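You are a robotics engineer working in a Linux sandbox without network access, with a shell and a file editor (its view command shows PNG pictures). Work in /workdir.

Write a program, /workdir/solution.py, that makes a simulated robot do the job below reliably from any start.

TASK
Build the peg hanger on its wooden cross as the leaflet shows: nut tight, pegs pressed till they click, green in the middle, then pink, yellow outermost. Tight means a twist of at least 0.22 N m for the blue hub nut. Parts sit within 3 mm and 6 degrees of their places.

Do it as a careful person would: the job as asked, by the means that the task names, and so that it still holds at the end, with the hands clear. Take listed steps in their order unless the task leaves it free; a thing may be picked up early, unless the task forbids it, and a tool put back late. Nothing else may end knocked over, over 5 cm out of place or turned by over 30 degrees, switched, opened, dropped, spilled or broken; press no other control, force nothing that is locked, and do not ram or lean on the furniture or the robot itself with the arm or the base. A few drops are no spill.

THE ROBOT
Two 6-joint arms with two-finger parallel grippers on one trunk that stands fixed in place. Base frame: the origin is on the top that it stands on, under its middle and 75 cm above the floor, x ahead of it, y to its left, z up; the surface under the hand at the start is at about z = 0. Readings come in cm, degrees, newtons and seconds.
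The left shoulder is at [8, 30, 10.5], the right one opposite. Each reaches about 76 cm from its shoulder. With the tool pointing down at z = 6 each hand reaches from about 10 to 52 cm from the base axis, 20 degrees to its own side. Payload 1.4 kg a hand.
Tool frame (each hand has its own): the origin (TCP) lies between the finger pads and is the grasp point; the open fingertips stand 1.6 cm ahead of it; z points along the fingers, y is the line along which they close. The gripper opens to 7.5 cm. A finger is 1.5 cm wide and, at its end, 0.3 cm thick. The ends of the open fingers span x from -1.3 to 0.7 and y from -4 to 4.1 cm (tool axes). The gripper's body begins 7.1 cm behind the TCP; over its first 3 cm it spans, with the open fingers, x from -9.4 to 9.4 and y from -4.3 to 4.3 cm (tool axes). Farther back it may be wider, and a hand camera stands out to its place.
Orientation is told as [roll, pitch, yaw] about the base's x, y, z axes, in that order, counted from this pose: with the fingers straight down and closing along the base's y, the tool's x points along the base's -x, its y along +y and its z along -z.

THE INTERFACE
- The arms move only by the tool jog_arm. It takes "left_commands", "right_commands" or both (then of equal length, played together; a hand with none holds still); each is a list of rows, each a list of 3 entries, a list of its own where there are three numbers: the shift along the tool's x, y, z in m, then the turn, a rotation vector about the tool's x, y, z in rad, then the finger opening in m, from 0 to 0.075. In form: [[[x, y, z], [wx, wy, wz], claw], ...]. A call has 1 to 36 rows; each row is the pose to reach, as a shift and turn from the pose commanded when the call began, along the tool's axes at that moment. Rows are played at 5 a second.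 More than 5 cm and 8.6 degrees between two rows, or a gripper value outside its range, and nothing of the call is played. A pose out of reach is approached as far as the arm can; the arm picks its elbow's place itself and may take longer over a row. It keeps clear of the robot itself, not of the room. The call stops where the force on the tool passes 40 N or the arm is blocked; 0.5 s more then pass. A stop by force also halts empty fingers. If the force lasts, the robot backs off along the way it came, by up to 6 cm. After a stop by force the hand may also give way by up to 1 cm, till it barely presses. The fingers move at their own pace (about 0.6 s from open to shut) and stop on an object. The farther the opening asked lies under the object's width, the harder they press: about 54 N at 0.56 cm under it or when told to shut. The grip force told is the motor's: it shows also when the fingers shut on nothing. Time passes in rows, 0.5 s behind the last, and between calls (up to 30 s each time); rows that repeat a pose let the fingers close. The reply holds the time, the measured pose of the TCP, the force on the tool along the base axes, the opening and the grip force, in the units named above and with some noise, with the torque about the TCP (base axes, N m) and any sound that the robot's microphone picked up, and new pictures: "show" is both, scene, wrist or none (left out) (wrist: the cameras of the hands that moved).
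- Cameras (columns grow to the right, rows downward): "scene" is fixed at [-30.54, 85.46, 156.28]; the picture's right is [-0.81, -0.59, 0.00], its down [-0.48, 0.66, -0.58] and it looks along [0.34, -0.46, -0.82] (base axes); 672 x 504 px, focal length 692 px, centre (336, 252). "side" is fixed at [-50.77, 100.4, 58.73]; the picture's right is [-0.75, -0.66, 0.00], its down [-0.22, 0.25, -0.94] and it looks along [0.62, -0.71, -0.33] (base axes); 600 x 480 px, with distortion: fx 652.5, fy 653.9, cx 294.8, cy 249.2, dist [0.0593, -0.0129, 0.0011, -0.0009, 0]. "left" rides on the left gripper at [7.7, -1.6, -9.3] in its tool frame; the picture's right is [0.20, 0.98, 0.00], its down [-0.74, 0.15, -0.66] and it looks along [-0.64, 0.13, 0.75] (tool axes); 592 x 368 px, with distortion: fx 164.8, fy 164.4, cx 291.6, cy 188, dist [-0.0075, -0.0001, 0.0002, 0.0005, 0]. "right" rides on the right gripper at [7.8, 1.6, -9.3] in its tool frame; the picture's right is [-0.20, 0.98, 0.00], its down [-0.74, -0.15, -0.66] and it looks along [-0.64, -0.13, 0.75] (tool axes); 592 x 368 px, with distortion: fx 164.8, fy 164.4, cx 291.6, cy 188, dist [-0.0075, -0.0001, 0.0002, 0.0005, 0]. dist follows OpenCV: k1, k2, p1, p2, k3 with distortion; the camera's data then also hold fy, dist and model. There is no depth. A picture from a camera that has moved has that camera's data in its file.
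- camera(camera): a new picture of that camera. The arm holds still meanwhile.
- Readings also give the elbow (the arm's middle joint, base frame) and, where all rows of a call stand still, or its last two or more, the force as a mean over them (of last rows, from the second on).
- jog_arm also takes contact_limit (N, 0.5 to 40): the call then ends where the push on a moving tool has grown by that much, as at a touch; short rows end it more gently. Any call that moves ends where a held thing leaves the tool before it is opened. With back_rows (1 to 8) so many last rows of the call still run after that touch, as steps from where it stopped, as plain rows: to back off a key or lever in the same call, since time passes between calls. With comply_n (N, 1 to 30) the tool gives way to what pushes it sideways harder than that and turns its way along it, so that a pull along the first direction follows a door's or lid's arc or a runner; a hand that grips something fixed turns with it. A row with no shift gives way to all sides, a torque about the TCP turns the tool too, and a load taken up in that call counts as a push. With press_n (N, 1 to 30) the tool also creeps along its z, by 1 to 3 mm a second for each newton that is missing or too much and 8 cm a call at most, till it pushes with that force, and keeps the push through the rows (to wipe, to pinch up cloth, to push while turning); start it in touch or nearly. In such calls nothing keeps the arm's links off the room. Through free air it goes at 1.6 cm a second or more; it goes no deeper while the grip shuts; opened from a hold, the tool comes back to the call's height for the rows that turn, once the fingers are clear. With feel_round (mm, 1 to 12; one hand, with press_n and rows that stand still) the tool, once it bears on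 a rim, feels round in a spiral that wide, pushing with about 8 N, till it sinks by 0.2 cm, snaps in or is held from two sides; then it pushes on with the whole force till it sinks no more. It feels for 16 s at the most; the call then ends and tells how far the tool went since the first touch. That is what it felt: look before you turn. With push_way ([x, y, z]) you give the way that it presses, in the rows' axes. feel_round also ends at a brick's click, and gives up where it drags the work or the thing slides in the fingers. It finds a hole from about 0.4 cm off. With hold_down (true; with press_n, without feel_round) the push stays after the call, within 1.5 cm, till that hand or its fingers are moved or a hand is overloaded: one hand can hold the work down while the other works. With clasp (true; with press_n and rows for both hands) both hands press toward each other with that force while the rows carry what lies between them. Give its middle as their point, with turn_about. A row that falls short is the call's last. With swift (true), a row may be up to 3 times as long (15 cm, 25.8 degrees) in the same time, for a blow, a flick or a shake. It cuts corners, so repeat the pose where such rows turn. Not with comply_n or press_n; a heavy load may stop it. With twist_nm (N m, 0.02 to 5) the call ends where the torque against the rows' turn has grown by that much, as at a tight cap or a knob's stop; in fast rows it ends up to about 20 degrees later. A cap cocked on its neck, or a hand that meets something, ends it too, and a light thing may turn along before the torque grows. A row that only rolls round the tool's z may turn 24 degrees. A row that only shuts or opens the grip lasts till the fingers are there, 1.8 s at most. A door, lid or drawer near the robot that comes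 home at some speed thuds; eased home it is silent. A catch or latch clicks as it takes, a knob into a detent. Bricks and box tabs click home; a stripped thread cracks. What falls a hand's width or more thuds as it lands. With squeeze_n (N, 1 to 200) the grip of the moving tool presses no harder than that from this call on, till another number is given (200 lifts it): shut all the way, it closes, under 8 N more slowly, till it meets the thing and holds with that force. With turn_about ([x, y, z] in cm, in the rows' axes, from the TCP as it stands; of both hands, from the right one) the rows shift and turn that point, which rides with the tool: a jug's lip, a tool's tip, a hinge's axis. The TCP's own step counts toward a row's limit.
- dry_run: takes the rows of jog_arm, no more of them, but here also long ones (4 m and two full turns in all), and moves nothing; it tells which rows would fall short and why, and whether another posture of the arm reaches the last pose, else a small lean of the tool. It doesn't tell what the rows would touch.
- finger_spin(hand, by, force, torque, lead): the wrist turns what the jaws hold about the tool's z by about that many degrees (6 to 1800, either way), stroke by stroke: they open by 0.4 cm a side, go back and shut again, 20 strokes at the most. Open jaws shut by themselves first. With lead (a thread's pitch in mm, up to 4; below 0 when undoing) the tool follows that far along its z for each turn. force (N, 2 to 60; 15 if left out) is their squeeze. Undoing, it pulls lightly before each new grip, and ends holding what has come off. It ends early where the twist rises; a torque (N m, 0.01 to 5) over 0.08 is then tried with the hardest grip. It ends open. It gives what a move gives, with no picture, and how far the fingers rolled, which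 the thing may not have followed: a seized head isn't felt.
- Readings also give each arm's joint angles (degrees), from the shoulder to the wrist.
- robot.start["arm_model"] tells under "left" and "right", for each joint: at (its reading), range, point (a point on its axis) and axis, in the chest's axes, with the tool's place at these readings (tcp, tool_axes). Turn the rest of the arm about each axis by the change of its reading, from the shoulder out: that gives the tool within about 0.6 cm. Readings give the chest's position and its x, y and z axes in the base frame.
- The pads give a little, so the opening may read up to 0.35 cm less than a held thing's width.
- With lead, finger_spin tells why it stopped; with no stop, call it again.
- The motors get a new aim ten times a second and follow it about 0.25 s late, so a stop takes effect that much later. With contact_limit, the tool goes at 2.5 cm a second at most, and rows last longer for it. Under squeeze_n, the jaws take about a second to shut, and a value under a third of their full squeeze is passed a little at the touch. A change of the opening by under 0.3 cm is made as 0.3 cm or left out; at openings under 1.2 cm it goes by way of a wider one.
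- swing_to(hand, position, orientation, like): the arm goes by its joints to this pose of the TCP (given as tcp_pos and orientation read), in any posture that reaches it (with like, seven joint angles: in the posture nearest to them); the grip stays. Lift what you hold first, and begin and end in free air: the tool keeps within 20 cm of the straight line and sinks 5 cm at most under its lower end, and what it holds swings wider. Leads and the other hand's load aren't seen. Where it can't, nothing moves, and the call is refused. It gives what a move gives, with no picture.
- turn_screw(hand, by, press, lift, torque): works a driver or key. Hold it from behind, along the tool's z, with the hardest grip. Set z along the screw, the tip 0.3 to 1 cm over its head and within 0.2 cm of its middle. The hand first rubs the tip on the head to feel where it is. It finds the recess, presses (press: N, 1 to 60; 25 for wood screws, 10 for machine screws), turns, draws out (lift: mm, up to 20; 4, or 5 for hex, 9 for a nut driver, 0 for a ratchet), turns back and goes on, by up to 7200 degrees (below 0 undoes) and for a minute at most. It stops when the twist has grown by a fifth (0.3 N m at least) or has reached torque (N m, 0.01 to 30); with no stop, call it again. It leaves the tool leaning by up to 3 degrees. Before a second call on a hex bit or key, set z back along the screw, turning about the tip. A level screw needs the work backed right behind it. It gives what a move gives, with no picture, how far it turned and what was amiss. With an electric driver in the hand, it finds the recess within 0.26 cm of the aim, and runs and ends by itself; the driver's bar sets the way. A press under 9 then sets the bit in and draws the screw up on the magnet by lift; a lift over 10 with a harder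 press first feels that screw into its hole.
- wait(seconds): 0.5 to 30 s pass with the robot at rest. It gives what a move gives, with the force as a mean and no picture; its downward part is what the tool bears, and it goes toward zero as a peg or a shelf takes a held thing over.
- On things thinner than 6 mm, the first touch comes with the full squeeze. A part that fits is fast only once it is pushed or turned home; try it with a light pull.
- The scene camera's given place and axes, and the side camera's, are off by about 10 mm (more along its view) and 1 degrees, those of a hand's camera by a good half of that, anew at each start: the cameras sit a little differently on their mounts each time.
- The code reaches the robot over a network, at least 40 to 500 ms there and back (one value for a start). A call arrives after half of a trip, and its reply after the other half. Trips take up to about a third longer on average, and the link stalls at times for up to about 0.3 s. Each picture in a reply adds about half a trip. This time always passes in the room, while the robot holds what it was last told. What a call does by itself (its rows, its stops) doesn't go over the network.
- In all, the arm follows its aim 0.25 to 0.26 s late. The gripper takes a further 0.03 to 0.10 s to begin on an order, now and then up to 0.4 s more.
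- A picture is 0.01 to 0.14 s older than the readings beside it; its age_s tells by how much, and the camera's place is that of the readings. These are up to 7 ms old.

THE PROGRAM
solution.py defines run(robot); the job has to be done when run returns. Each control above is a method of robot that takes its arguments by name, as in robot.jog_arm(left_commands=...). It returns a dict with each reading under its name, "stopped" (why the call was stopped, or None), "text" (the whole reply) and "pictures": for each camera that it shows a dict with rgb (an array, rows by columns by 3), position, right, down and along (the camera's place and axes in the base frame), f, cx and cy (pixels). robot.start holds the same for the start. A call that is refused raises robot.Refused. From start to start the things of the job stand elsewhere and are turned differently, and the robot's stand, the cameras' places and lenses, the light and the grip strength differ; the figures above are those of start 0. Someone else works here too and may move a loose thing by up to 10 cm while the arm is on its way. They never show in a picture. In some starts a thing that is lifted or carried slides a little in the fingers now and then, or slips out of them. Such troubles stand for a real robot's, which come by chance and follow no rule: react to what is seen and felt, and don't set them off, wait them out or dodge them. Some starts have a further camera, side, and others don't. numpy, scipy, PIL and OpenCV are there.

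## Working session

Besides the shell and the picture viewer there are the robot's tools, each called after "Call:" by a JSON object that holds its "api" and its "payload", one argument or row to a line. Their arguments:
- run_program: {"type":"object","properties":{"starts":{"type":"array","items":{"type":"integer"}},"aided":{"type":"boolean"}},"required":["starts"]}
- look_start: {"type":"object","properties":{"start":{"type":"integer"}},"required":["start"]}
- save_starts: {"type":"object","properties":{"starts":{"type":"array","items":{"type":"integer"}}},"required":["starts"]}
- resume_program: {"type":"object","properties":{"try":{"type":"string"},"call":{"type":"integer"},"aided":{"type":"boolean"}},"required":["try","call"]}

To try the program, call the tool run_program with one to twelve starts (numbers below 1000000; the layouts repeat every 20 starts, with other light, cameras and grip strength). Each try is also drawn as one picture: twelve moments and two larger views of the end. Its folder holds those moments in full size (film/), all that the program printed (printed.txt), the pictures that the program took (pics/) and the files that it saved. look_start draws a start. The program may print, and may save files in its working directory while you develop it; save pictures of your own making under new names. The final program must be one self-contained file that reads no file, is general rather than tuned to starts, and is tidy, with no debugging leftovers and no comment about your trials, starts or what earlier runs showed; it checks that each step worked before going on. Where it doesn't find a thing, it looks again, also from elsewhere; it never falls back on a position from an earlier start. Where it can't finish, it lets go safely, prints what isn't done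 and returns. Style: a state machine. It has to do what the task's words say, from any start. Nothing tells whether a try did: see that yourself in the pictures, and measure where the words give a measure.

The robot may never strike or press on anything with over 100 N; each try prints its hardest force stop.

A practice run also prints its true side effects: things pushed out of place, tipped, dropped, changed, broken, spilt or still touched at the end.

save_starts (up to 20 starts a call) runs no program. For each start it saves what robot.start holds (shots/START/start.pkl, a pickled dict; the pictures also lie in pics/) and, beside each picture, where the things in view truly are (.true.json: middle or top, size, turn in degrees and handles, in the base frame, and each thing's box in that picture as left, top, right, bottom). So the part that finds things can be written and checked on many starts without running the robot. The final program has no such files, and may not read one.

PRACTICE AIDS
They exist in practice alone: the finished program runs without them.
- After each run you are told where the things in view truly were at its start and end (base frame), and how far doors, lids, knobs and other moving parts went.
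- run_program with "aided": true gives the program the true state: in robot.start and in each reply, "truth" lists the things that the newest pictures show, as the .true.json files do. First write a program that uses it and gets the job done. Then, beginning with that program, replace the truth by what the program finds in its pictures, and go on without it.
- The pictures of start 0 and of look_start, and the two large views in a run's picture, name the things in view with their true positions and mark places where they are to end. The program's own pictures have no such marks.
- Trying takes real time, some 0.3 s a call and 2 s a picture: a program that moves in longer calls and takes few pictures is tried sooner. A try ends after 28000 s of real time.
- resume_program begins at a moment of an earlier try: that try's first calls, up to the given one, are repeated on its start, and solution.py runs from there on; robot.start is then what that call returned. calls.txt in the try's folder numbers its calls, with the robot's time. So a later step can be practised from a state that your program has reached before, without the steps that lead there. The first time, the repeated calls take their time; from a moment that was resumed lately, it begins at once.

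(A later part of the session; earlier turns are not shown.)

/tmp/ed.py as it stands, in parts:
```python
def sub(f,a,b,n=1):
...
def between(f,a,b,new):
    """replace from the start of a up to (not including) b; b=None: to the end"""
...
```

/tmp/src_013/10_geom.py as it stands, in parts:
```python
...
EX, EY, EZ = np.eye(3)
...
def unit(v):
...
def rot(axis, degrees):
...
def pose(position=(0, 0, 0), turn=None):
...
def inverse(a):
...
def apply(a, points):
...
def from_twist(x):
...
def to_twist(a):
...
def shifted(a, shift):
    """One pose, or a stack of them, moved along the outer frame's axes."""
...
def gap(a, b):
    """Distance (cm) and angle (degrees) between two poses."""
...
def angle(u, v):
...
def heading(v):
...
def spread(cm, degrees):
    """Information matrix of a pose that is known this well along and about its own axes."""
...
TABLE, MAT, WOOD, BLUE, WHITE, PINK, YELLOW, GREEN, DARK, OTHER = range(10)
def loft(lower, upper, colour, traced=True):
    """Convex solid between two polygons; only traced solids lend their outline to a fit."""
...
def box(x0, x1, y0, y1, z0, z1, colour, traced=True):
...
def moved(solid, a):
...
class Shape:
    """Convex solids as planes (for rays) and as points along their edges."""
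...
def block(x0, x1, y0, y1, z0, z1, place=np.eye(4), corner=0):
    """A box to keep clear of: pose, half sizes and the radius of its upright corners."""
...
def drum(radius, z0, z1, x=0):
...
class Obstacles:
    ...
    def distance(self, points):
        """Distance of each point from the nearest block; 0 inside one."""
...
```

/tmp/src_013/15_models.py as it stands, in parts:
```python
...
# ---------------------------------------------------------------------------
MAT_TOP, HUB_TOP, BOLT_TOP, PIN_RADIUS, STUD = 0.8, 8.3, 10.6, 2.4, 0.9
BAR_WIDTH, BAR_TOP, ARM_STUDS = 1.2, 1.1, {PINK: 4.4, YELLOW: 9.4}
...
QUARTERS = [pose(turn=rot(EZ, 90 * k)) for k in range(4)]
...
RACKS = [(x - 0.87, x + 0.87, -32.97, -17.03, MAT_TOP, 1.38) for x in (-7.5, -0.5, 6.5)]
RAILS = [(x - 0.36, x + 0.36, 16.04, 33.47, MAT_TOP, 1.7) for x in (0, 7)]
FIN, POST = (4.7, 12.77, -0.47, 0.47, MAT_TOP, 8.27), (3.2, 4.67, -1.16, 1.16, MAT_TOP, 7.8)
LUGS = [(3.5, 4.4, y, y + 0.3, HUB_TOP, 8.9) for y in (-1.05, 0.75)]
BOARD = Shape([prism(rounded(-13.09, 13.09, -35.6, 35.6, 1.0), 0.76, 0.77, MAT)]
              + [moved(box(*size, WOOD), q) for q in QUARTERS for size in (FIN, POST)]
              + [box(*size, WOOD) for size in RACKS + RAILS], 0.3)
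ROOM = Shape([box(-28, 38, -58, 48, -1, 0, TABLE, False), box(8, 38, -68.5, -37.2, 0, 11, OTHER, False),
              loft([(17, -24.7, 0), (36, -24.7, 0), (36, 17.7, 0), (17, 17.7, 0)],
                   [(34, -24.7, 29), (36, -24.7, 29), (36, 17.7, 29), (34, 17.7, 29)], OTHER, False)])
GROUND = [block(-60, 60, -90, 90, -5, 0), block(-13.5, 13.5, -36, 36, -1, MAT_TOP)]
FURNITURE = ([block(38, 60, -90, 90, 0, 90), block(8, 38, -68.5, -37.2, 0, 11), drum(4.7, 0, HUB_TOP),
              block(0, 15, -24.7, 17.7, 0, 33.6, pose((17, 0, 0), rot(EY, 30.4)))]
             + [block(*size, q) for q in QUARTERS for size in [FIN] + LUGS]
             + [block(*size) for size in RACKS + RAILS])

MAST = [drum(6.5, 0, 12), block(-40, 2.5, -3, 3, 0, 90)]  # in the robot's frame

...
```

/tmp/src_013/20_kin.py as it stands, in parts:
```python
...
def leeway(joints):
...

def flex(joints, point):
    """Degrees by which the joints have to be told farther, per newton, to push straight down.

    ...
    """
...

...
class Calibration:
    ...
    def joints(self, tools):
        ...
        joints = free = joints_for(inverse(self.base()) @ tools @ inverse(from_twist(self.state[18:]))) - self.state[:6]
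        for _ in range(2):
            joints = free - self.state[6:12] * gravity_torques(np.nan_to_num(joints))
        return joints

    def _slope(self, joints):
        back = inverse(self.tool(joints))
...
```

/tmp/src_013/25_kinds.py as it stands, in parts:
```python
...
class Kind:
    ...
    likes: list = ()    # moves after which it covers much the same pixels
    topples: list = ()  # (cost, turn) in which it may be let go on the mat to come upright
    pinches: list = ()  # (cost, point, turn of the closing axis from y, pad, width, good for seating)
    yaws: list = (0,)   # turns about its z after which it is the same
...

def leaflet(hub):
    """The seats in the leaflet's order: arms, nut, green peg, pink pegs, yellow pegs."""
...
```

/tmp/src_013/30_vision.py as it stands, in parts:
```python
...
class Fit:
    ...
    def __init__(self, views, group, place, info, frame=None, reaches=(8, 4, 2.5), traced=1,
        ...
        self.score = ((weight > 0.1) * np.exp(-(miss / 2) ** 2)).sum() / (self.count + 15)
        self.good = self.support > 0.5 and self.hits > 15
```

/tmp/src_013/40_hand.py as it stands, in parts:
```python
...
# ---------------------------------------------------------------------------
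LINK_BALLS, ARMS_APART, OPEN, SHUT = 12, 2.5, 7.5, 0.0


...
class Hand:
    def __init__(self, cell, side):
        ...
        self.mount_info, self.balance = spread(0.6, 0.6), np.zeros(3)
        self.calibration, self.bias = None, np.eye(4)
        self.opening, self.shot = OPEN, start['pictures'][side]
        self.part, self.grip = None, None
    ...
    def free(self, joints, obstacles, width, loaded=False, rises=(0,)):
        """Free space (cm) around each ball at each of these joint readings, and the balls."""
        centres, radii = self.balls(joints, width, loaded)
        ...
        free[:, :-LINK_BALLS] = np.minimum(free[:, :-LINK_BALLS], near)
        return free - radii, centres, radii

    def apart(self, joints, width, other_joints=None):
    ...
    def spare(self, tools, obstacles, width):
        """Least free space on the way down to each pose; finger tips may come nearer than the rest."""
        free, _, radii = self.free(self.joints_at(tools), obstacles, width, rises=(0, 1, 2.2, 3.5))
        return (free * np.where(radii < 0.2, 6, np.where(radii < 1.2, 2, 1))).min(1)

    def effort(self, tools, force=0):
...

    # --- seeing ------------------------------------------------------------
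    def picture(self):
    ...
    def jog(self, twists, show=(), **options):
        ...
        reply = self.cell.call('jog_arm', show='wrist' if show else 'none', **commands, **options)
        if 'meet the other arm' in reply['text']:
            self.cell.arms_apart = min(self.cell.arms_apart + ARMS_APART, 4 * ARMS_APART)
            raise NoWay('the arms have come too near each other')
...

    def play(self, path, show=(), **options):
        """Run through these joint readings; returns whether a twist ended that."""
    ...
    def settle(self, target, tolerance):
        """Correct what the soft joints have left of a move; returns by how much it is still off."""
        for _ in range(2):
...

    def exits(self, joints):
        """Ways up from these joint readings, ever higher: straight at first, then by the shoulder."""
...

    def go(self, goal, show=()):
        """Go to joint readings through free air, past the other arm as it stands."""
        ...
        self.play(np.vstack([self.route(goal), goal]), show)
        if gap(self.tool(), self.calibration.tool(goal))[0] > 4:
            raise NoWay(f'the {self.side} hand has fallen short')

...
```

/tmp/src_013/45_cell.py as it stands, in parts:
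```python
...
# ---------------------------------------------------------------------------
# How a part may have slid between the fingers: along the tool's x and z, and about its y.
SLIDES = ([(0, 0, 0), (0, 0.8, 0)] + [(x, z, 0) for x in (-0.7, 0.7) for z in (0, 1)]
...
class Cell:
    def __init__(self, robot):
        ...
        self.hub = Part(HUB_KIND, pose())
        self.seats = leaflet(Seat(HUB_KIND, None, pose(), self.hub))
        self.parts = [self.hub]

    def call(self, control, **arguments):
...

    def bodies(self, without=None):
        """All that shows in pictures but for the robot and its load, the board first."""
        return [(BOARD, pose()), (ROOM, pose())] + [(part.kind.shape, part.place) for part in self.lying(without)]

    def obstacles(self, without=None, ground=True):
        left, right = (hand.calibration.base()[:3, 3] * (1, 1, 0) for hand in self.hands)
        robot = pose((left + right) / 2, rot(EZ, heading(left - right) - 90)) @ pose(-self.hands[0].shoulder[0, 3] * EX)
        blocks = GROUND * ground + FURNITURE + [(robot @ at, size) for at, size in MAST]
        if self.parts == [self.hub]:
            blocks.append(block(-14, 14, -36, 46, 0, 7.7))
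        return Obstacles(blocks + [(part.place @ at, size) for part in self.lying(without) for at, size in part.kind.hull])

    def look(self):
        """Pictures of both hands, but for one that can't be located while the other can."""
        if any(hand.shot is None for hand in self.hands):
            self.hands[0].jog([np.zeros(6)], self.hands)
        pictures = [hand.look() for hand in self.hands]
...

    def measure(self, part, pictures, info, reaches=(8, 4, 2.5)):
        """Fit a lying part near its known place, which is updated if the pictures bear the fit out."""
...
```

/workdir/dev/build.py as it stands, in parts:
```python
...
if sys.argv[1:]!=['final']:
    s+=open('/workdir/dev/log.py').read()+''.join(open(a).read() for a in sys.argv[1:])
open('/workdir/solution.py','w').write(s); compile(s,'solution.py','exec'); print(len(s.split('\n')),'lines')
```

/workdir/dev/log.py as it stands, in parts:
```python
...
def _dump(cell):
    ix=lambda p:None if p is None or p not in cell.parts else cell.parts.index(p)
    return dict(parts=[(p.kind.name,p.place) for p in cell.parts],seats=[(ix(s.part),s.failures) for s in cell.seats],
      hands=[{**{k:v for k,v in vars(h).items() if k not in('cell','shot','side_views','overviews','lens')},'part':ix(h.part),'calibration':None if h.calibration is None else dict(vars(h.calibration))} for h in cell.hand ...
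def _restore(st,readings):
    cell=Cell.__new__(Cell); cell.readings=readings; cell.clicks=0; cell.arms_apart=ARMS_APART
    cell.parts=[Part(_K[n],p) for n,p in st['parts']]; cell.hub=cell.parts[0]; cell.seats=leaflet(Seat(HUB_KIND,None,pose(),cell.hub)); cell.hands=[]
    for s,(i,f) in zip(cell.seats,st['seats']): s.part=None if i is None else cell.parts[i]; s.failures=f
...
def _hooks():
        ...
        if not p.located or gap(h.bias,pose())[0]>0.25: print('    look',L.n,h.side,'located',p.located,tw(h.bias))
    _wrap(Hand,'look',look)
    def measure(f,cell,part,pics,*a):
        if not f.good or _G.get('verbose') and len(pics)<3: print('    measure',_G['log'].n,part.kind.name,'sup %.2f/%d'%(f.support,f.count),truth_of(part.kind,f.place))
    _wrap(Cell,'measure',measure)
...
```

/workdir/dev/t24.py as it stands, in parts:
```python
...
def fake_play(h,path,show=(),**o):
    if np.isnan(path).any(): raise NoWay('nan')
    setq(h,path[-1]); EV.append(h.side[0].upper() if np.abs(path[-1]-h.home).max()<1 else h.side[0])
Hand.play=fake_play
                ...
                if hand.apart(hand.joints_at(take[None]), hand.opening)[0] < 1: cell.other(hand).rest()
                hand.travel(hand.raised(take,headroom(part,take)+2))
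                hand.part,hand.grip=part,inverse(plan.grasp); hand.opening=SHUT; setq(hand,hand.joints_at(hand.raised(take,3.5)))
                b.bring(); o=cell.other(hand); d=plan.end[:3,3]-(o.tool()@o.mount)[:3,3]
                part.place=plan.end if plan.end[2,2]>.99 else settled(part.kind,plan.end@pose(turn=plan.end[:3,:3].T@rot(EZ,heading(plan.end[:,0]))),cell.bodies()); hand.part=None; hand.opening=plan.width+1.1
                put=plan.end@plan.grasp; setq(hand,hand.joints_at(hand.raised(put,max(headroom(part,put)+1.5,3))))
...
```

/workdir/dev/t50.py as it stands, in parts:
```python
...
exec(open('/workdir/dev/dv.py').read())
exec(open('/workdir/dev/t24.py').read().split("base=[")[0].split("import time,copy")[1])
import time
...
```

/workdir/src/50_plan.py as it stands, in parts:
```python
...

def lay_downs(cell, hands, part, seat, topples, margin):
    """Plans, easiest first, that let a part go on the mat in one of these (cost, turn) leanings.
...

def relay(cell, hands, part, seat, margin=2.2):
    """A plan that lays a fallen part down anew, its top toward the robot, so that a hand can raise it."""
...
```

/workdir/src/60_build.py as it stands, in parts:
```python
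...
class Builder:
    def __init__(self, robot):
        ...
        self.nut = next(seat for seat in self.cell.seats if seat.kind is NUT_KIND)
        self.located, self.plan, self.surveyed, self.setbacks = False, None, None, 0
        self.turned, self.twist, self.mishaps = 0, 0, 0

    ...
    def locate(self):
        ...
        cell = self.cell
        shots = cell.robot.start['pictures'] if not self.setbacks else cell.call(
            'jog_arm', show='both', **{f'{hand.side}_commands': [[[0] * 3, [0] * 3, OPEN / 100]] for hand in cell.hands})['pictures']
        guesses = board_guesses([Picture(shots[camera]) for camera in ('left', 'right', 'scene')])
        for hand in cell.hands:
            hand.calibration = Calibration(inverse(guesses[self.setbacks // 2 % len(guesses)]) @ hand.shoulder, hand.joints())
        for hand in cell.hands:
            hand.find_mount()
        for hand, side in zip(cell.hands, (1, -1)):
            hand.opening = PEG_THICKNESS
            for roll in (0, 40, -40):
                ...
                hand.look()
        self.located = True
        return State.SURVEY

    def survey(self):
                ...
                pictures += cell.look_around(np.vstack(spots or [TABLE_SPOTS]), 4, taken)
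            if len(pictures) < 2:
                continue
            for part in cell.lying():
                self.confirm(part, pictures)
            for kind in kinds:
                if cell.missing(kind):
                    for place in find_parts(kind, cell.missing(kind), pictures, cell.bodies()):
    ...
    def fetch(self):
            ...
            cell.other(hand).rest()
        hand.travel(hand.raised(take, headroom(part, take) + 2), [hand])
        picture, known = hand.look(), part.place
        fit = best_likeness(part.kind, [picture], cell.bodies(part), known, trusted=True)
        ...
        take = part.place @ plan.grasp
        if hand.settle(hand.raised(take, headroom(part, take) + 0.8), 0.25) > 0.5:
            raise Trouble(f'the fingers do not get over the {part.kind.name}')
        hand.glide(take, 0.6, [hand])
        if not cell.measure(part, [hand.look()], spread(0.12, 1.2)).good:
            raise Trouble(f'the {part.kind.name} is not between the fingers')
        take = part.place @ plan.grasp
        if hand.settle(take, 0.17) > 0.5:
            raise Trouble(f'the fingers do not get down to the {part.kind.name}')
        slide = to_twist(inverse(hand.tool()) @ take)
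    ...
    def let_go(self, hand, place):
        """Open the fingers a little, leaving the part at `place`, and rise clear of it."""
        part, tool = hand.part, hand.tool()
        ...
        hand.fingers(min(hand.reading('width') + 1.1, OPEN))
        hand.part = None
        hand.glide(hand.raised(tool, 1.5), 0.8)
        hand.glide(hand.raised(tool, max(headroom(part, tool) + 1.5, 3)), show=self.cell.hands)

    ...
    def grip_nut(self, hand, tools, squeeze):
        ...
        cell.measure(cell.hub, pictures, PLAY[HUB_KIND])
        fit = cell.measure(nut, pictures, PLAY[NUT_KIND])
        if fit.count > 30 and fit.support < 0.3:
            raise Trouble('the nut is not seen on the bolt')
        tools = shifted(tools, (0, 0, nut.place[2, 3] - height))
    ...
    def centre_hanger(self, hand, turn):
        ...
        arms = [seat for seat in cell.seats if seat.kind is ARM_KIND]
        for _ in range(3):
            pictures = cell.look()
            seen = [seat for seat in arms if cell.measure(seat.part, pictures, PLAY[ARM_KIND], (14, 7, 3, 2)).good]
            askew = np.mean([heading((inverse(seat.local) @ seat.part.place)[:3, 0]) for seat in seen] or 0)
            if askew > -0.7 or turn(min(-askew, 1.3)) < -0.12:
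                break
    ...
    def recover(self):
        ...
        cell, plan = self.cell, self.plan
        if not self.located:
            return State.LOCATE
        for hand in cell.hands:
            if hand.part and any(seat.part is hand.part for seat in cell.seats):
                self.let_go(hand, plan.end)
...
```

View /workdir/v/a.png

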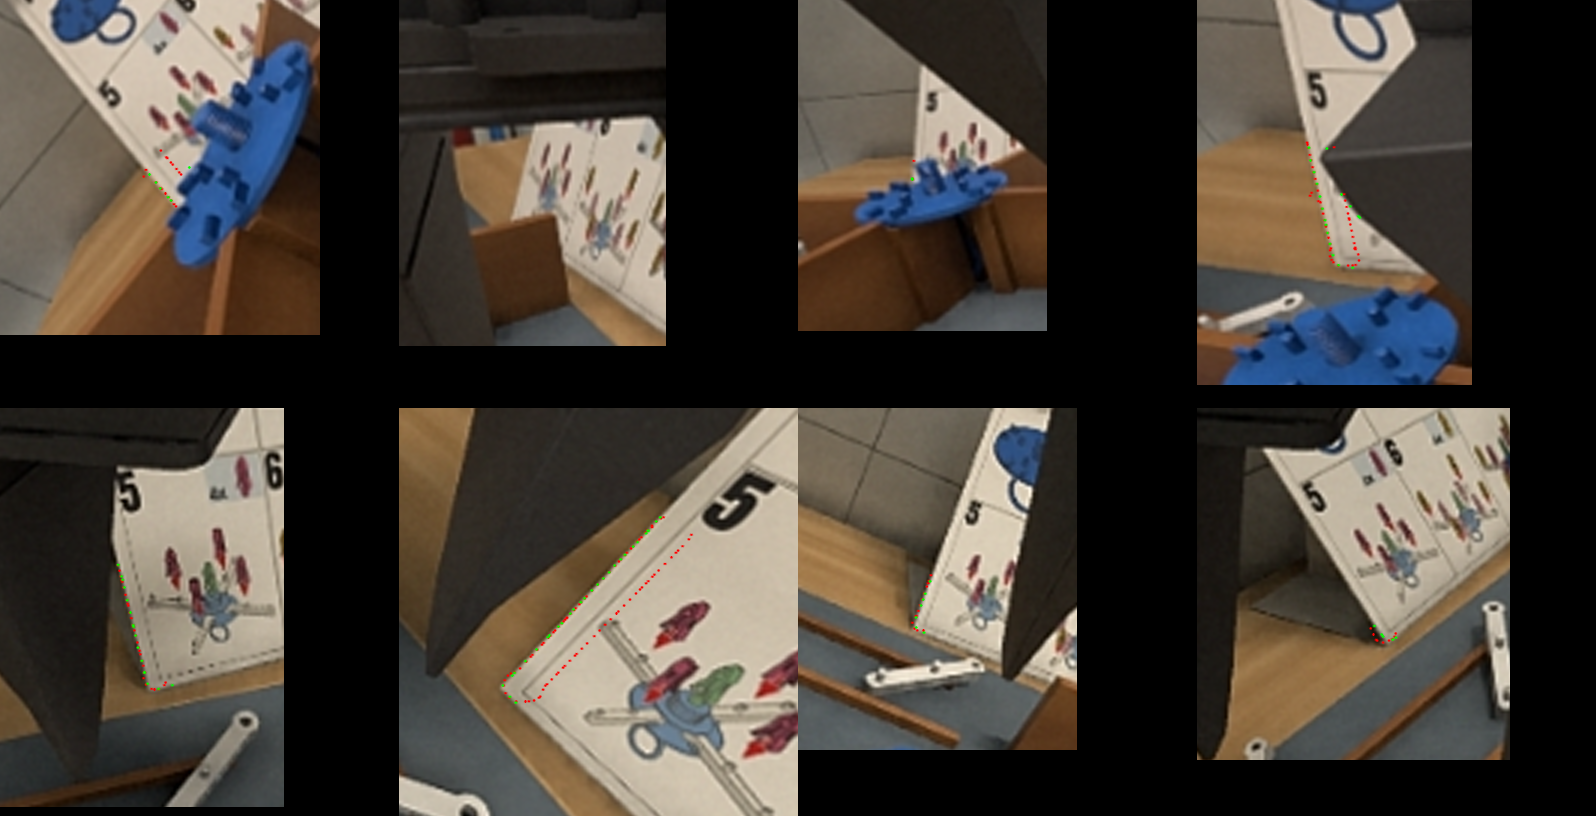

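```bash
cd /workdir && export OMP_NUM_THREADS=1 && cat > /tmp/d.py <<'E'
exec(open('/workdir/dev/dv.py').read())
for k in range(20):
    seen={}
    for f in glob.glob(f'/workdir/shots/{k}/pics/000_*.true.json'):
        for x in json.load(open(f))['things']:
            if any(w in x['name'] for w in('leaflet','basin')): seen[x['name'][-7:]]=(np.array(x['centre'])-(*HUBS[k],0)).round(1).tolist(),x.get('size'),x.get('yaw'),x.get('tilt')
    print(k,seen)
E
python /tmp/d.py
```

```text
0 {'h basin': ([23.0, -52.7, 5.0], [30.0, 29.0, 10.0], -90.0, 0)}
1 {'h basin': ([23.0, -52.7, 5.0], [30.0, 29.0, 10.0], -90.0, 0)}
2 {'h basin': ([23.0, -52.7, 5.0], [30.0, 29.0, 10.0], -90.0, 0)}
3 {}
4 {'h basin': ([23.0, -52.7, 5.0], [30.0, 29.0, 10.0], -90.0, 0)}
5 {}
6 {}
7 {}
8 {'h basin': ([23.0, -52.7, 5.0], [30.0, 29.0, 10.0], -90.0, 0)}
9 {}
10 {'h basin': ([23.0, -52.7, 5.0], [30.0, 29.0, 10.0], -90.0, 0)}
11 {'h basin': ([23.0, -52.7, 5.0], [30.0, 29.0, 10.0], -90.0, 0)}
12 {}
13 {'h basin': ([23.0, -52.7, 5.0], [30.0, 29.0, 10.0], -90.0, 0)}
14 {'h basin': ([23.0, -52.7, 5.0], [30.0, 29.0, 10.0], -90.0, 0)}
15 {'leaflet': ([26.5, -3.5, 13.3], [42.0, 19.3, 26.5], -91.0, 0)}
16 {'h basin': ([23.0, -52.7, 5.0], [30.0, 29.0, 10.0], -90.0, 0)}
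17 {'h basin': ([23.0, -52.7, 5.0], [30.0, 29.0, 10.0], -90.0, 0)}
18 {'h basin': ([23.0, -52.7, 5.0], [30.0, 29.0, 10.0], -90.0, 0)}
19 {'h basin': ([23.0, -52.7, 5.0], [30.0, 29.0, 10.0], -90.0, 0)}
```

```bash
cd /workdir && export OMP_NUM_THREADS=1 && cat > /tmp/d.py <<'E'
exec(open('/workdir/dev/dv.py').read())
L=Shape([moved(box(0,0.3,-21,21,0,30,WHITE),pose(turn=rot(EY,30.4)))],0.4)
T=Shape([box(-28, 38, -58, 48, -1, 0, TABLE, False)])
for t,k in [(int(a),int(b)) for a,b in zip(sys.argv[1::2],sys.argv[2::2])]:
    V=[(p,[(BOARD,pose()),(HUB,pose()),(T,pose())]+p.hands) for n,c,h,p in looks(t,k,3,12) if p.located]
    F=[Fit(V,[(L,pose())],pose((17,-3.5,0)),spread((2,3,.1),(.1,1,3)),reaches=(12,8,4,2.5),start=pose((17,y,0))) for y in (-6,-3.5,-1)]
    f=max(F,key=lambda f:f.hits); print(k%20,'%.2f %d'%(f.support,f.hits),apply(f.place,[(0,21,0),(0,-21,0)])[:,:2].round(1).tolist())
E
(python /tmp/d.py 12 21 12 24 12 26 12 27 12 29 12 31 12 34 12 35 12 36 12 38 >/tmp/a.txt & python /tmp/d.py 13 42 13 43 13 57 13 59 13 58 11 0 11 13 10 12 9 5 > /tmp/b.txt; wait); cat /tmp/a.txt /tmp/b.txt
```

```text
1 0.98 546 [[17.2, 21.0], [16.2, -21.0]]
4 0.99 376 [[16.2, 16.8], [18.1, -25.2]]
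6 0.60 250 [[18.2, 21.2], [17.0, -20.8]]
7 0.99 407 [[18.4, 16.6], [18.4, -25.4]]
9 0.96 543 [[16.5, 14.7], [18.4, -27.3]]
11 0.96 495 [[16.3, 20.7], [16.2, -21.3]]
14 0.94 470 [[18.8, 13.5], [18.0, -28.5]]
15 0.95 474 [[17.1, 17.6], [16.7, -24.4]]
16 0.97 442 [[17.5, 21.6], [18.7, -20.3]]
18 0.96 428 [[15.3, 19.6], [18.6, -22.3]]
2 0.96 454 [[17.9, 18.8], [16.9, -23.2]]
3 0.92 448 [[18.0, 17.7], [16.0, -24.3]]
17 0.95 386 [[17.6, 23.1], [18.4, -18.9]]
19 0.60 244 [[17.1, 14.9], [18.3, -27.1]]
18 0.96 410 [[15.3, 19.6], [18.6, -22.3]]
0 0.99 427 [[17.9, 18.9], [16.5, -23.1]]
13 0.91 415 [[16.7, 19.4], [16.1, -22.6]]
12 0.96 497 [[15.4, 17.0], [17.4, -24.9]]
5 0.97 441 [[16.4, 22.9], [17.8, -19.1]]
```

```bash
cd /workdir && export OMP_NUM_THREADS=1 && python - <<'E'
exec(open('/workdir/dev/ed.py').read())
# --- models: leaflet apart, rails apart
sub('src/15_models.py','''ROOM = Shape([box(-28, 38, -58, 48, -1, 0, TABLE, False), box(8, 38, -68.5, -37.2, 0, 11, OTHER, False),
              loft([(17, -24.7, 0), (36, -24.7, 0), (36, 17.7, 0), (17, 17.7, 0)],
                   [(34, -24.7, 29), (36, -24.7, 29), (36, 17.7, 29), (34, 17.7, 29)], OTHER, False)])
GROUND = [block(-60, 60, -90, 90, -5, 0), block(-13.5, 13.5, -36, 36, -1, MAT_TOP)]
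FURNITURE = ([block(38, 60, -90, 90, 0, 90), block(8, 38, -68.5, -37.2, 0, 11), drum(4.7, 0, HUB_TOP),
              block(0, 15, -24.7, 17.7, 0, 33.6, pose((17, 0, 0), rot(EY, 30.4)))]
             + [block(*size, q) for q in QUARTERS for size in [FIN] + LUGS]
             + [block(*size) for size in RACKS + RAILS])

MAST''','''BASIN = (8, 38, -68.5, -37.2, 0, 11)
ROOM = Shape([box(-28, 38, -58, 48, -1, 0, TABLE, False), box(*BASIN, OTHER, False)])
LEAFLET_LEAN = pose(turn=rot(EY, 30.4))
LEAFLET_FACE = Shape([moved(box(0, 0.3, -21, 21, 0, 30, WHITE), LEAFLET_LEAN)], 0.4)

GROUND = [block(-60, 60, -90, 90, -5, 0), block(-13.5, 13.5, -36, 36, -1, MAT_TOP)]
RAIL_BLOCKS = [block(*size) for size in RAILS]
FURNITURE = ([block(38, 60, -90, 90, 0, 90), block(*BASIN), drum(4.7, 0, HUB_TOP)]
             + [block(*size, q) for q in QUARTERS for size in [FIN] + LUGS] + [block(*size) for size in RACKS])
MAST''')
sub('src/15_models.py','''RAILS = [(x - 0.36, x + 0.36, 16.04, 33.47, MAT_TOP, 1.7) for x in (0, 7)]''','''RAILS = [(x - 0.36, x + 0.36, 16.04, 33.47, MAT_TOP, RAIL_TOP) for x in (0, 7)]''')
sub('src/15_models.py','''MAT_TOP, HUB_TOP, BOLT_TOP, PIN_RADIUS, STUD = 0.8, 8.3, 10.6, 2.4, 0.9''','''MAT_TOP, RAIL_TOP, HUB_TOP, BOLT_TOP, PIN_RADIUS, STUD = 0.8, 1.7, 8.3, 10.6, 2.4, 0.9''')
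sub('src/25_kinds.py','''def leaflet(hub):''','''def leaflet(place, half):
    """The leaflet on its stand, `half` wide to either side of the middle of its lower edge."""
    lower, upper = ([(x, -half, z), (19, -half, z), (19, half, z), (x, half, z)] for x, z in ((0, 0), (17, 29)))
    hull = [block(0, 15, -half, half, 0, 33.6, LEAFLET_LEAN)]
    return Part(Kind('leaflet', OTHER, Shape([loft(lower, upper, OTHER, False)]), hull), place)


def seats_on(hub):''')
sub('src/25_kinds.py','''    topples: list = ()  # (cost, turn) in which it may be let go on the mat to come upright
''','''    topples: list = ()  # (cost, turn) in which it may be let go to come upright, or onto its side
''')
sub('src/45_cell.py','''        self.seats = leaflet(Seat(HUB_KIND, None, pose(), self.hub))
        self.parts = [self.hub]
''','''        self.seats = seats_on(Seat(HUB_KIND, None, pose(), self.hub))
        self.parts, self.leaflet = [self.hub], LEAFLET_ZONE
''')
sub('src/45_cell.py','''# How a part may have slid''','''LEAFLET_ZONE = leaflet(pose((15, -2.7, 0)), 27)  # kept clear of till the leaflet has been measured
# How a part may have slid''')
between('src/45_cell.py','    def bodies(self, without=None):','    def look(self):','''    def bodies(self, without=None):
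        """All that shows in pictures but for the robot and its load, the board first."""
        things = [self.leaflet] + self.lying(without)
        return [(BOARD, pose()), (ROOM, pose())] + [(thing.kind.shape, thing.place) for thing in things]

    def obstacles(self, without=None, beneath=GROUND + RAIL_BLOCKS):
        left, right = (hand.calibration.base()[:3, 3] * (1, 1, 0) for hand in self.hands)
        robot = pose((left + right) / 2, rot(EZ, heading(left - right) - 90))
        robot = robot @ pose(-self.hands[0].shoulder[0, 3] * EX)
        blocks = beneath + FURNITURE + [(robot @ at, size) for at, size in MAST]
        if self.parts == [self.hub]:
            blocks.append(block(-14, 14, -36, 46, 0, 7.7))
        things = [self.leaflet] + self.lying(without)
        return Obstacles(blocks + [(thing.place @ at, size) for thing in things for at, size in thing.kind.hull])

''')
sub('src/45_cell.py','''    def measure(self, part,''','''    def find_leaflet(self, pictures):
        """Measure where behind the board the leaflet stands."""
        others = [(BOARD, pose()), (ROOM, pose()), (HUB, pose())]
        views, place = [(picture, others + picture.hands) for picture in pictures], pose((17, -3, 0))
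        for shift in (0, 2.5, -2.5, 5, -5):
            fit = Fit(views, [(LEAFLET_FACE, pose())], place, spread((2, 4, 0.1), (0.1, 1, 3)),
                      reaches=(12, 8, 4, 2.5), start=shifted(place, shift * EY))
            if fit.support > 0.8 and fit.hits > 100:
                self.leaflet = leaflet(fit.place, 21.3)
                return

    def measure(self, part,''')
sub('src/60_build.py','''            if len(pictures) < 2:
                continue
''','''            if len(pictures) < 2:
                self.located = False
                raise Trouble('the board is not seen where it was')
            if cell.leaflet is LEAFLET_ZONE:
                cell.find_leaflet(pictures)
''')
sub('src/60_build.py','''        self.located, self.plan, self.surveyed, self.setbacks = False, None, None, 0
''','''        self.located, self.searches, self.plan, self.surveyed, self.setbacks = False, 0, None, None, 0
''')
between('src/60_build.py','''        shots = cell.robot.start['pictures'] if''','''        for hand in cell.hands:
            hand.find_mount()''','''        if self.searches:
            rows = {f'{hand.side}_commands': [[[0] * 3, [0] * 3, OPEN / 100]] for hand in cell.hands}
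            cell.call('jog_arm', show='both', **rows)
        guesses = board_guesses([Picture(cell.readings['pictures'][name]) for name in ('left', 'right', 'scene')])
        board, cell.leaflet = guesses[self.searches // 2 % len(guesses)], LEAFLET_ZONE
        self.searches += 1
        for hand in cell.hands:
            hand.calibration, hand.bias = Calibration(inverse(board) @ hand.shoulder, hand.joints()), np.eye(4)
''')
sub('src/60_build.py','''        self.located = True
        return State.SURVEY''','''        self.located, self.searches = True, 1
        return State.SURVEY''')
# --- hand: tracked command
sub('src/40_hand.py','''        self.calibration, self.bias = None, np.eye(4)
''','''        self.calibration, self.bias, self.command = None, np.eye(4), self.read()
''')
sub('src/40_hand.py','''        if 'meet the other arm' in reply['text']:
''','''        self.command = self.command @ from_twist(twists[-1])
        if reply['stopped'] or 'out of reach' in reply['text']:
            self.command = self.read()
        if 'meet the other arm' in reply['text']:
''')
sub('src/40_hand.py','''    def play(self, path,''','''    def ease(self):
        """Take back what the command lies beyond something that holds the hand up; False if nothing does."""
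        length, turn = gap(self.command, self.read())
        if length < 1.6 and turn < 5:
            return False
        count = 2 + int(max(length / 2, turn / 5))
        self.jog(np.outer(np.linspace(0, 1, count)[1:], to_twist(inverse(self.command) @ self.read())))
        return True

    def play(self, path,''')
between('src/40_hand.py','    def exits(self, joints):','    def go(self, goal','''    def exits(self, joints, obstacles, width):
        """The stops that lead up from these joint readings into the open, and ever higher ways on from there.

        They go straight up at first, then by the shoulder.
        """
        tool = self.calibration.tool(joints)
        stops = self.joints_at(np.array([self.raised(tool, rise) for rise in (2.5, 5, 7.5)]))
        stops = [joints] + list(stops[leeway(stops) > -0.9])
        lifts = [stops[-1] - lift * np.eye(6)[1] for lift in (8, 16, 27, 40)]
        stops += [stop for stop in lifts if stop[1] > JOINT_LOW[1]]
        first = np.minimum(self.free(np.array(stops), obstacles, width, True)[0].min(1), IN_THE_OPEN).argmax()
        return stops[:first + 1], [stops[first:k + 1] for k in range(first, len(stops))]

    def route(self, goal):
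        """Joint readings, a row apart, that lead to `goal` clear of everything."""
        obstacles, width, best = self.cell.obstacles(), max(self.opening, self.reading('width')), None
        (leave, ups), (arrive, downs) = (self.exits(end, obstacles, width) for end in (self.joints(), goal))
        ends = self.clearance(np.array([leave[-1], arrive[-1]]), obstacles, width)
        pairs = sorted(itertools.product(ups, downs), key=lambda pair: len(pair[0] + pair[1]))
        for via, (up, down) in itertools.product(([], [self.home]), pairs):
            path = through(up + via + down[::-1])
            steps = np.diff(self.balls(path, width, True)[0][:, :-LINK_BALLS], axis=0)
            way = np.r_[0, np.linalg.norm(steps, axis=2).max(1).cumsum()]
            wanted, least = (np.minimum(ends + slope * np.c_[way, way[-1] - way] - 0.2, most).min(1)
                             for slope, most in ((0.1, 2.5), (0.03, 1.3)))
            free = self.clearance(path, obstacles, width)
            margin = (free - wanted).min()
            if (free > least - 0.15).all() and (best is None or margin > best[0]):
                best = margin, up + via + down[::-1]
            if margin > -0.05:
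                break
        if best is None:
            raise NoWay(f'the {self.side} hand finds no clear way')
        path = through(leave[:-1] + best[1] + arrive[-2::-1])
        tools, speeds = chain(path)[-1], np.clip(1 + self.clearance(path[1:], obstacles, width), 1.2, 4.0)
        steps = np.array([gap(a, b) for a, b in zip(tools, tools[1:])])
        rows = np.r_[0, np.maximum(steps[:, 0] / speeds, steps[:, 1] / 7).cumsum()]
        at = np.linspace(0, rows[-1], int(rows[-1]) + 2)[1:]
        return np.array([np.interp(at, rows, column) for column in path.T]).T

''')
sub('src/40_hand.py','''        if gap(self.tool(), self.calibration.tool(goal))[0] > 4:
''','''        if self.ease():
            raise Trouble(f'the {self.side} arm has met something')
        if gap(self.tool(), self.calibration.tool(goal))[0] > 4:
''')
sub('src/40_hand.py','''LINK_BALLS, ARMS_APART, OPEN, SHUT = 12, 2.5, 7.5, 0.0
''','''LINK_BALLS, ARMS_APART, IN_THE_OPEN, OPEN, SHUT = 12, 2.5, 1.3, 7.5, 0.0
''')
sub('src/20_kin.py','''def flex(joints, point):''','''def through(stops):
    """Joint angles in small steps from each of these stops to the next."""
    counts = 2 + (np.abs(np.diff(stops, axis=0) * (1, 1, 1, 0.6, 0.6, 0.3)).max(1) / 1.5).astype(int)
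    return np.vstack([stops[0]] + [np.linspace(a, b, n)[1:] for a, b, n in zip(stops, stops[1:], counts)])


def flex(joints, point):''')
sub('src/40_hand.py','''        free, _, radii = self.free(self.joints_at(tools), obstacles, width, rises=(0, 1, 2.2, 3.5))
        return (free * np.where(radii < 0.2, 6, np.where(radii < 1.2, 2, 1))).min(1)
''','''        joints = self.joints_at(tools)
        free, radii = self.free(joints, obstacles, width, rises=(0, 1, 2.2, 3.5))
        free = (free * np.where(radii < 0.2, 6, np.where(radii < 1.2, 2, 1))).min(1)
        return np.minimum(free, self.apart(joints, width, self.cell.other(self).home[None]))
''')
sub('src/40_hand.py','''        """Free space (cm) around each ball at each of these joint readings, and the balls."""''','''        """Free space (cm) around each ball at each of these joint readings, and the balls' radii."""''')
sub('src/40_hand.py','''        return free - radii, centres, radii
''','''        return free - radii, radii
''')
sub('src/40_hand.py','''    # --- seeing ---''','''    def in_the_open(self, tool, rise):
        """The lowest pose, `rise` or more above a pose, in which the hand has room all round."""
        tools = np.array([self.raised(tool, rise + more) for more in range(8)])
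        joints = self.joints_at(tools)
        free = self.free(np.nan_to_num(joints), self.cell.obstacles(), self.opening, True)[0].min(1)
        return tools[np.where(leeway(joints) > -0.9, np.minimum(free, IN_THE_OPEN), -np.inf).argmax()]

    # --- seeing ---''')
sub('src/40_hand.py','''        for _ in range(2):
            if gap(self.tool(), target)[0] > tolerance:
                self.glide(target)
        return gap(self.tool(), target)[0]
''','''        for _ in range(3):
            if gap(self.tool(), target)[0] > tolerance and gap(self.command, self.read())[0] < 1.2:
                self.glide(target)
        return target[:3, 3] - self.tool()[:3, 3]
''')
sub('src/40_hand.py','''returns by how much it is still off."""''','''returns the shift that is still missing."""''')
sub('src/60_build.py','''        hand.travel(hand.raised(take, headroom(part, take) + 2), [hand])
''','''        hand.travel(hand.in_the_open(take, headroom(part, take) + 2), [hand])
''')
sub('src/60_build.py','''        if hand.settle(hand.raised(take, headroom(part, take) + 0.8), 0.25) > 0.5:
''','''        hand.glide(hand.raised(take, headroom(part, take) + 1), 1.2)
        if np.hypot(*hand.settle(hand.raised(take, headroom(part, take) + 0.8), 0.3)[:2]) > 0.5:
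''')
sub('src/60_build.py','''        if not cell.measure(part, [hand.look()], spread(0.12, 1.2)).good:
''','''        if cell.measure(part, [hand.look()], spread(0.12, 1.2)).absent:
''')
sub('src/60_build.py','''        if hand.settle(take, 0.17) > 0.5:
''','''        if np.linalg.norm(hand.settle(take, 0.17)) > 0.5:
''')
sub('src/60_build.py','''        fit = cell.measure(nut, pictures, PLAY[NUT_KIND])
        if fit.count > 30 and fit.support < 0.3:
''','''        if cell.measure(nut, pictures, PLAY[NUT_KIND]).absent:
''')
sub('src/30_vision.py','''        self.good = self.support > 0.5 and self.hits > 15
''','''        self.good = self.support > 0.5 and self.hits > 15
        self.absent = self.support < 0.3 and self.count > 30
''')
sub('src/60_build.py','''        if not self.located:
            return State.LOCATE
        for hand in cell.hands:
''','''        for hand in cell.hands:
            hand.ease()
        if not self.located:
            return State.LOCATE
        for hand in cell.hands:
''')
sub('src/60_build.py','''        hand.part = None
        hand.glide(hand.raised(tool, 1.5), 0.8)
''','''        hand.part, across = None, tool[:3, 1]
        tool = shifted(tool, -1.5 * across * (1, 1, 0) * across[2] / max(1 - across[2] ** 2, 0.2))
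        hand.glide(hand.raised(tool, 1.5), 0.8)
''')
sub('src/60_build.py','''        """Open the fingers a little, leaving the part at `place`, and rise clear of it."""''','''        """Open the fingers a little, leaving the part at `place`, and rise clear of it along the pads."""''')
between('src/50_plan.py','def lay_downs(','def relay(','''def resting_places(cell, part):
    """Yields upright poses for a part, on the mat or across the rails, and what it has to keep away from there."""
    centred = pose(-part.kind.middle * (1, 1, 0))
    spots = itertools.product((-10, -7, -3.5, 3.5, 8), range(-30, 31, 3), range(0, 360, 30))
    yield ([pose((x, y, MAT_TOP), rot(EZ, yaw)) @ centred for x, y, yaw in spots],
           cell.obstacles(part, RAIL_BLOCKS))
    if part.kind is ARM_KIND:
        spots = itertools.product((3, 4), range(19, 32), (0, 12, 168, 180, 192, 348))
        yield [pose((x, y, RAIL_TOP), rot(EZ, yaw)) @ centred for x, y, yaw in spots], cell.obstacles(part, [])


def lay_downs(cell, hands, part, seat, topples, margin):
    """Plans, easiest first, that let a part go in one of these (cost, turn) leanings.

    Each comes with the pose in which the part would then lie upright.
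    """
    kind, middle, plans = part.kind, part.kind.middle, []
    leans = np.array([pose(middle, turn) @ pose(-middle) for _, turn in topples])
    leans[:, 2, 3] = -(leans[:, 2, :3] @ kind.shape.corners.T).min(1)
    _, grasps, _, proper = kind.grasps
    server = min(cell.hands, key=lambda hand: hand.effort(seat.place() @ grasps[proper], kind.force).min())
    for places, obstacles in resting_places(cell, part):
        ends = np.array(places)[:, None] @ leans
        points = np.array(kind.core[::2]) @ ends[..., :3, :3].swapaxes(2, 3) + ends[..., None, :3, 3]
        room = obstacles.distance(points).min(2)
        free = (room > 2) & (np.abs(points[..., :2]) < (12, 34.5)).all((2, 3))
        out = ends[..., :2, 3] - server.calibration.base()[:2, 3]
        costs = ([cost for cost, _ in topples] + np.abs(np.linalg.norm(out, axis=2) - 32).clip(6) / 4
                 + 10 / room.clip(2) + 3 * (unit(out) * ends[..., :2, 2]).sum(2))
        for hand in hands:
            plans += [(plan, places[np.abs(ends - plan.end).sum((2, 3)).min(1).argmin()])
                      for plan in itertools.islice(ways(cell, hand, part, None, ends[free], costs[free], margin), 40)]
    return sorted(plans, key=lambda pair: pair[0].cost)


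def detour(cell, hands, part, seat, margin=2.2):
    """A plan that lays a part down upright, or more nearly so, best where it can then be taken to its seat."""
    topples = [(cost, turn) for cost, turn in part.kind.topples if turn[2, 2] > 0.5 or part.place[2, 2] < -0.5]
    plans = lay_downs(cell, hands, part, seat, topples, margin)
    for plan, upright in plans[::6]:
        if plan.end[2, 2] > 0.5 and direct(cell, cell.hands, Part(part.kind, upright), seat):
            return plan
    return cheapest(plan for plan, _ in plans)


''')
# dev
sub('dev/log.py',"cell.seats=leaflet(Seat(","cell.leaflet=LEAFLET_ZONE if st.get('leaflet',0) is None else leaflet(st.get('leaflet',pose((17,-3.5,0))),21.3); cell.seats=seats_on(Seat(")
sub('dev/log.py',"    return dict(parts=","    return dict(leaflet=None if cell.leaflet is LEAFLET_ZONE else cell.leaflet.place,parts=")
sub('dev/log.py',"    _wrap(Hand,'look',look)","    _wrap(Hand,'look',look)\n    _wrap(Cell,'find_leaflet',lambda r,c,p:print('    leaflet',c.leaflet is not LEAFLET_ZONE,tw(c.leaflet.place)))\n    _wrap(Hand,'ease',lambda r,h:r and print('    ! eased',_G['log'].n,h.side))")
sub('dev/t24.py',"setq(h,path[-1]);","setq(h,path[-1]); h.command=h.read();")
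sub('dev/t24.py',"hand.travel(hand.raised(take,headroom(part,take)+2))","hand.travel(hand.in_the_open(take,headroom(part,take)+2))")
sub('dev/t24.py',"else settled(part.kind,plan.end@pose(turn=plan.end[:3,:3].T@rot(EZ,heading(plan.end[:,0]))),cell.bodies());","else settled(part.kind,plan.end@pose(turn=plan.end[:3,:3].T@rot(EZ,heading(plan.end[:,0]))),cell.bodies()); plan.seat or print('   ',part.kind.name,hand.side,tw(plan.end),'lean %.0f'%angle((plan.end@plan.grasp)[:3,2],-EZ),hand.joints_at(plan.end@plan.grasp));")
E
grep -n "ground=\|\.free(" src/*.py; python dev/build.py; (timeout 570 python dev/t24.py 4 18 9 > /tmp/a.txt 2>&1 &  timeout 570 python dev/t24.py 15 11 0 > /tmp/b.txt 2>&1; wait); tail -12 /tmp/a.txt; tail -12 /tmp/b.txt
```

```text
src/40_hand.py:100:        return np.minimum(self.free(joints, obstacles, width, True)[0].min(1), self.apart(joints, width, other_joints))
src/40_hand.py:105:        free, radii = self.free(joints, obstacles, width, rises=(0, 1, 2.2, 3.5))
src/40_hand.py:134:        free = self.free(np.nan_to_num(joints), self.cell.obstacles(), self.opening, True)[0].min(1)
src/40_hand.py:271:        first = np.minimum(self.free(np.array(stops), obstacles, width, True)[0].min(1), IN_THE_OPEN).argmax()
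2231 lines
    white arm left [-1.33 20.32  2.13] [36.  0.  0.] lean 54 [  4.65  35.59  97.28  66.41 -51.93  18.19]
4 (30, -1) w1.4/llr/25 wD16.7/llr/22 w5.2/Lrrl/21 w1.5/lRlr/25 w2.6/llr/23 b1.3/lRlr/20 g1.7/rLrl/25 p1.9/rrl/25 p1.9/rrl/21 p1.2/rrl/25 p1.4/rLrl/25 y3.0/rrl/21 y3.1/Rllr/22 y1.0/rrl/29 y1.0/rLrl/21 64s
    white arm left [ -4.83 -12.75   0.76] [  0.   0. 120.] lean 12 [-66.74  38.86  73.66  55.56   1.4   -6.59]
18 (30, -1) w2.6/llr/25 w0.7/llr/21 wD6.4/lRlr/26 w2.4/Lrrl/21 w6.9/Lrrl/21 b1.3/lRlr/20 g2.0/rLrl/21 p1.9/rLrl/25 p1.9/rrl/21 p1.2/rrl/25 p1.4/rLrl/25 y3.4/rrl/25 y3.1/Rllr/22 y1.0/rrl/29 y1.0/rLrl/21 86s
    white arm left [-1.24 31.9   1.66] [  0.   0. -12.] lean 0 [ 25.08  17.06 105.22  57.73   0.    37.08]
9 (30, 14) w0.7/llr/25 w1.3/llr/21 w1.0/lRlr/31 wD5.8/llr/40 w4.3/lRlr/19 b0.9/lRlr/24 g2.3/Rllr/21 p1.6/Rllr/25 p1.1/Rllr/29 p2.0/rLrl/25 p2.0/Rllr/25 y1.5/Rllr/25 y1.6/Rllr/29 y1.6/rrl/25 y1.7/Rllr/25 67s
    white arm left [-1.29 20.37  2.06] [29.9  3.1 11.7] lean 60 [  2.74  13.43 135.25   8.69 -57.29 -24.05]
15 (30, -6) w2.1/rrl/24 w1.8/lRlr/25 w2.2/Lrrl/21 wD12.0/llr/20 w1.4/Rllr/23 b1.4/lRlr/24 g7.0/Rllr/21 p1.5/rLrl/25 p1.5/rrl/25 p1.1/rrl/26 p1.1/rLrl/25 y1.9/rrl/25 y2.0/rrl/25 y0.9/rrl/29 y1.0/rLrl/25 83s
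    white arm left [ -4.83 -12.75   0.76] [  0.   0. 120.] lean 20 [-57.8   26.2   94.51  39.31  -0.75   2.07]
11 (35, 4) w2.4/llr/25 w0.9/llr/20 wD7.5/lRlr/22 w2.5/Lrrl/21 w3.8/lRlr/24 b1.4/llr/20 g4.3/Rllr/21 p2.0/Rllr/21 p3.1/rLrl/21 p1.7/rrl/25 p2.0/rLrl/25 y5.1/rLrl/21 y2.8/Rllr/25 y1.5/rrl/25 y1.4/rLrl/21 85s
0 (35, 4) w1.5/llr/25 w3.4/llr/22 w3.5/lRlr/27 w1.0/llr/24 b1.3/llr/20 g2.3/rLrl/21 p2.0/Rllr/21 p3.1/rLrl/21 p1.7/rrl/25 p2.0/rLrl/25 y5.3/rLrl/21 y2.8/Rllr/25 y1.5/rrl/25 y1.4/rLrl/21 50s
```

```bash
cd /workdir; ls; wc -l src/*.py; ls runs | tail -20
```

```text
dev
pics
runs
shots
solution.py
src
src_old
start0
up.py
v
    15 src/00_head.py
   191 src/10_geom.py
    75 src/15_models.py
   128 src/20_kin.py
   155 src/25_kinds.py
   215 src/30_vision.py
   195 src/35_find.py
   384 src/40_hand.py
   164 src/45_cell.py
   127 src/50_plan.py
   459 src/60_build.py
  2108 total
012_start21
012_start24
012_start26
012_start27
012_start29
012_start31
012_start34
012_start35
012_start36
012_start38
013_start42
013_start43
013_start44
013_start49
013_start51
013_start55
013_start56
013_start57
013_start58
013_start59
```

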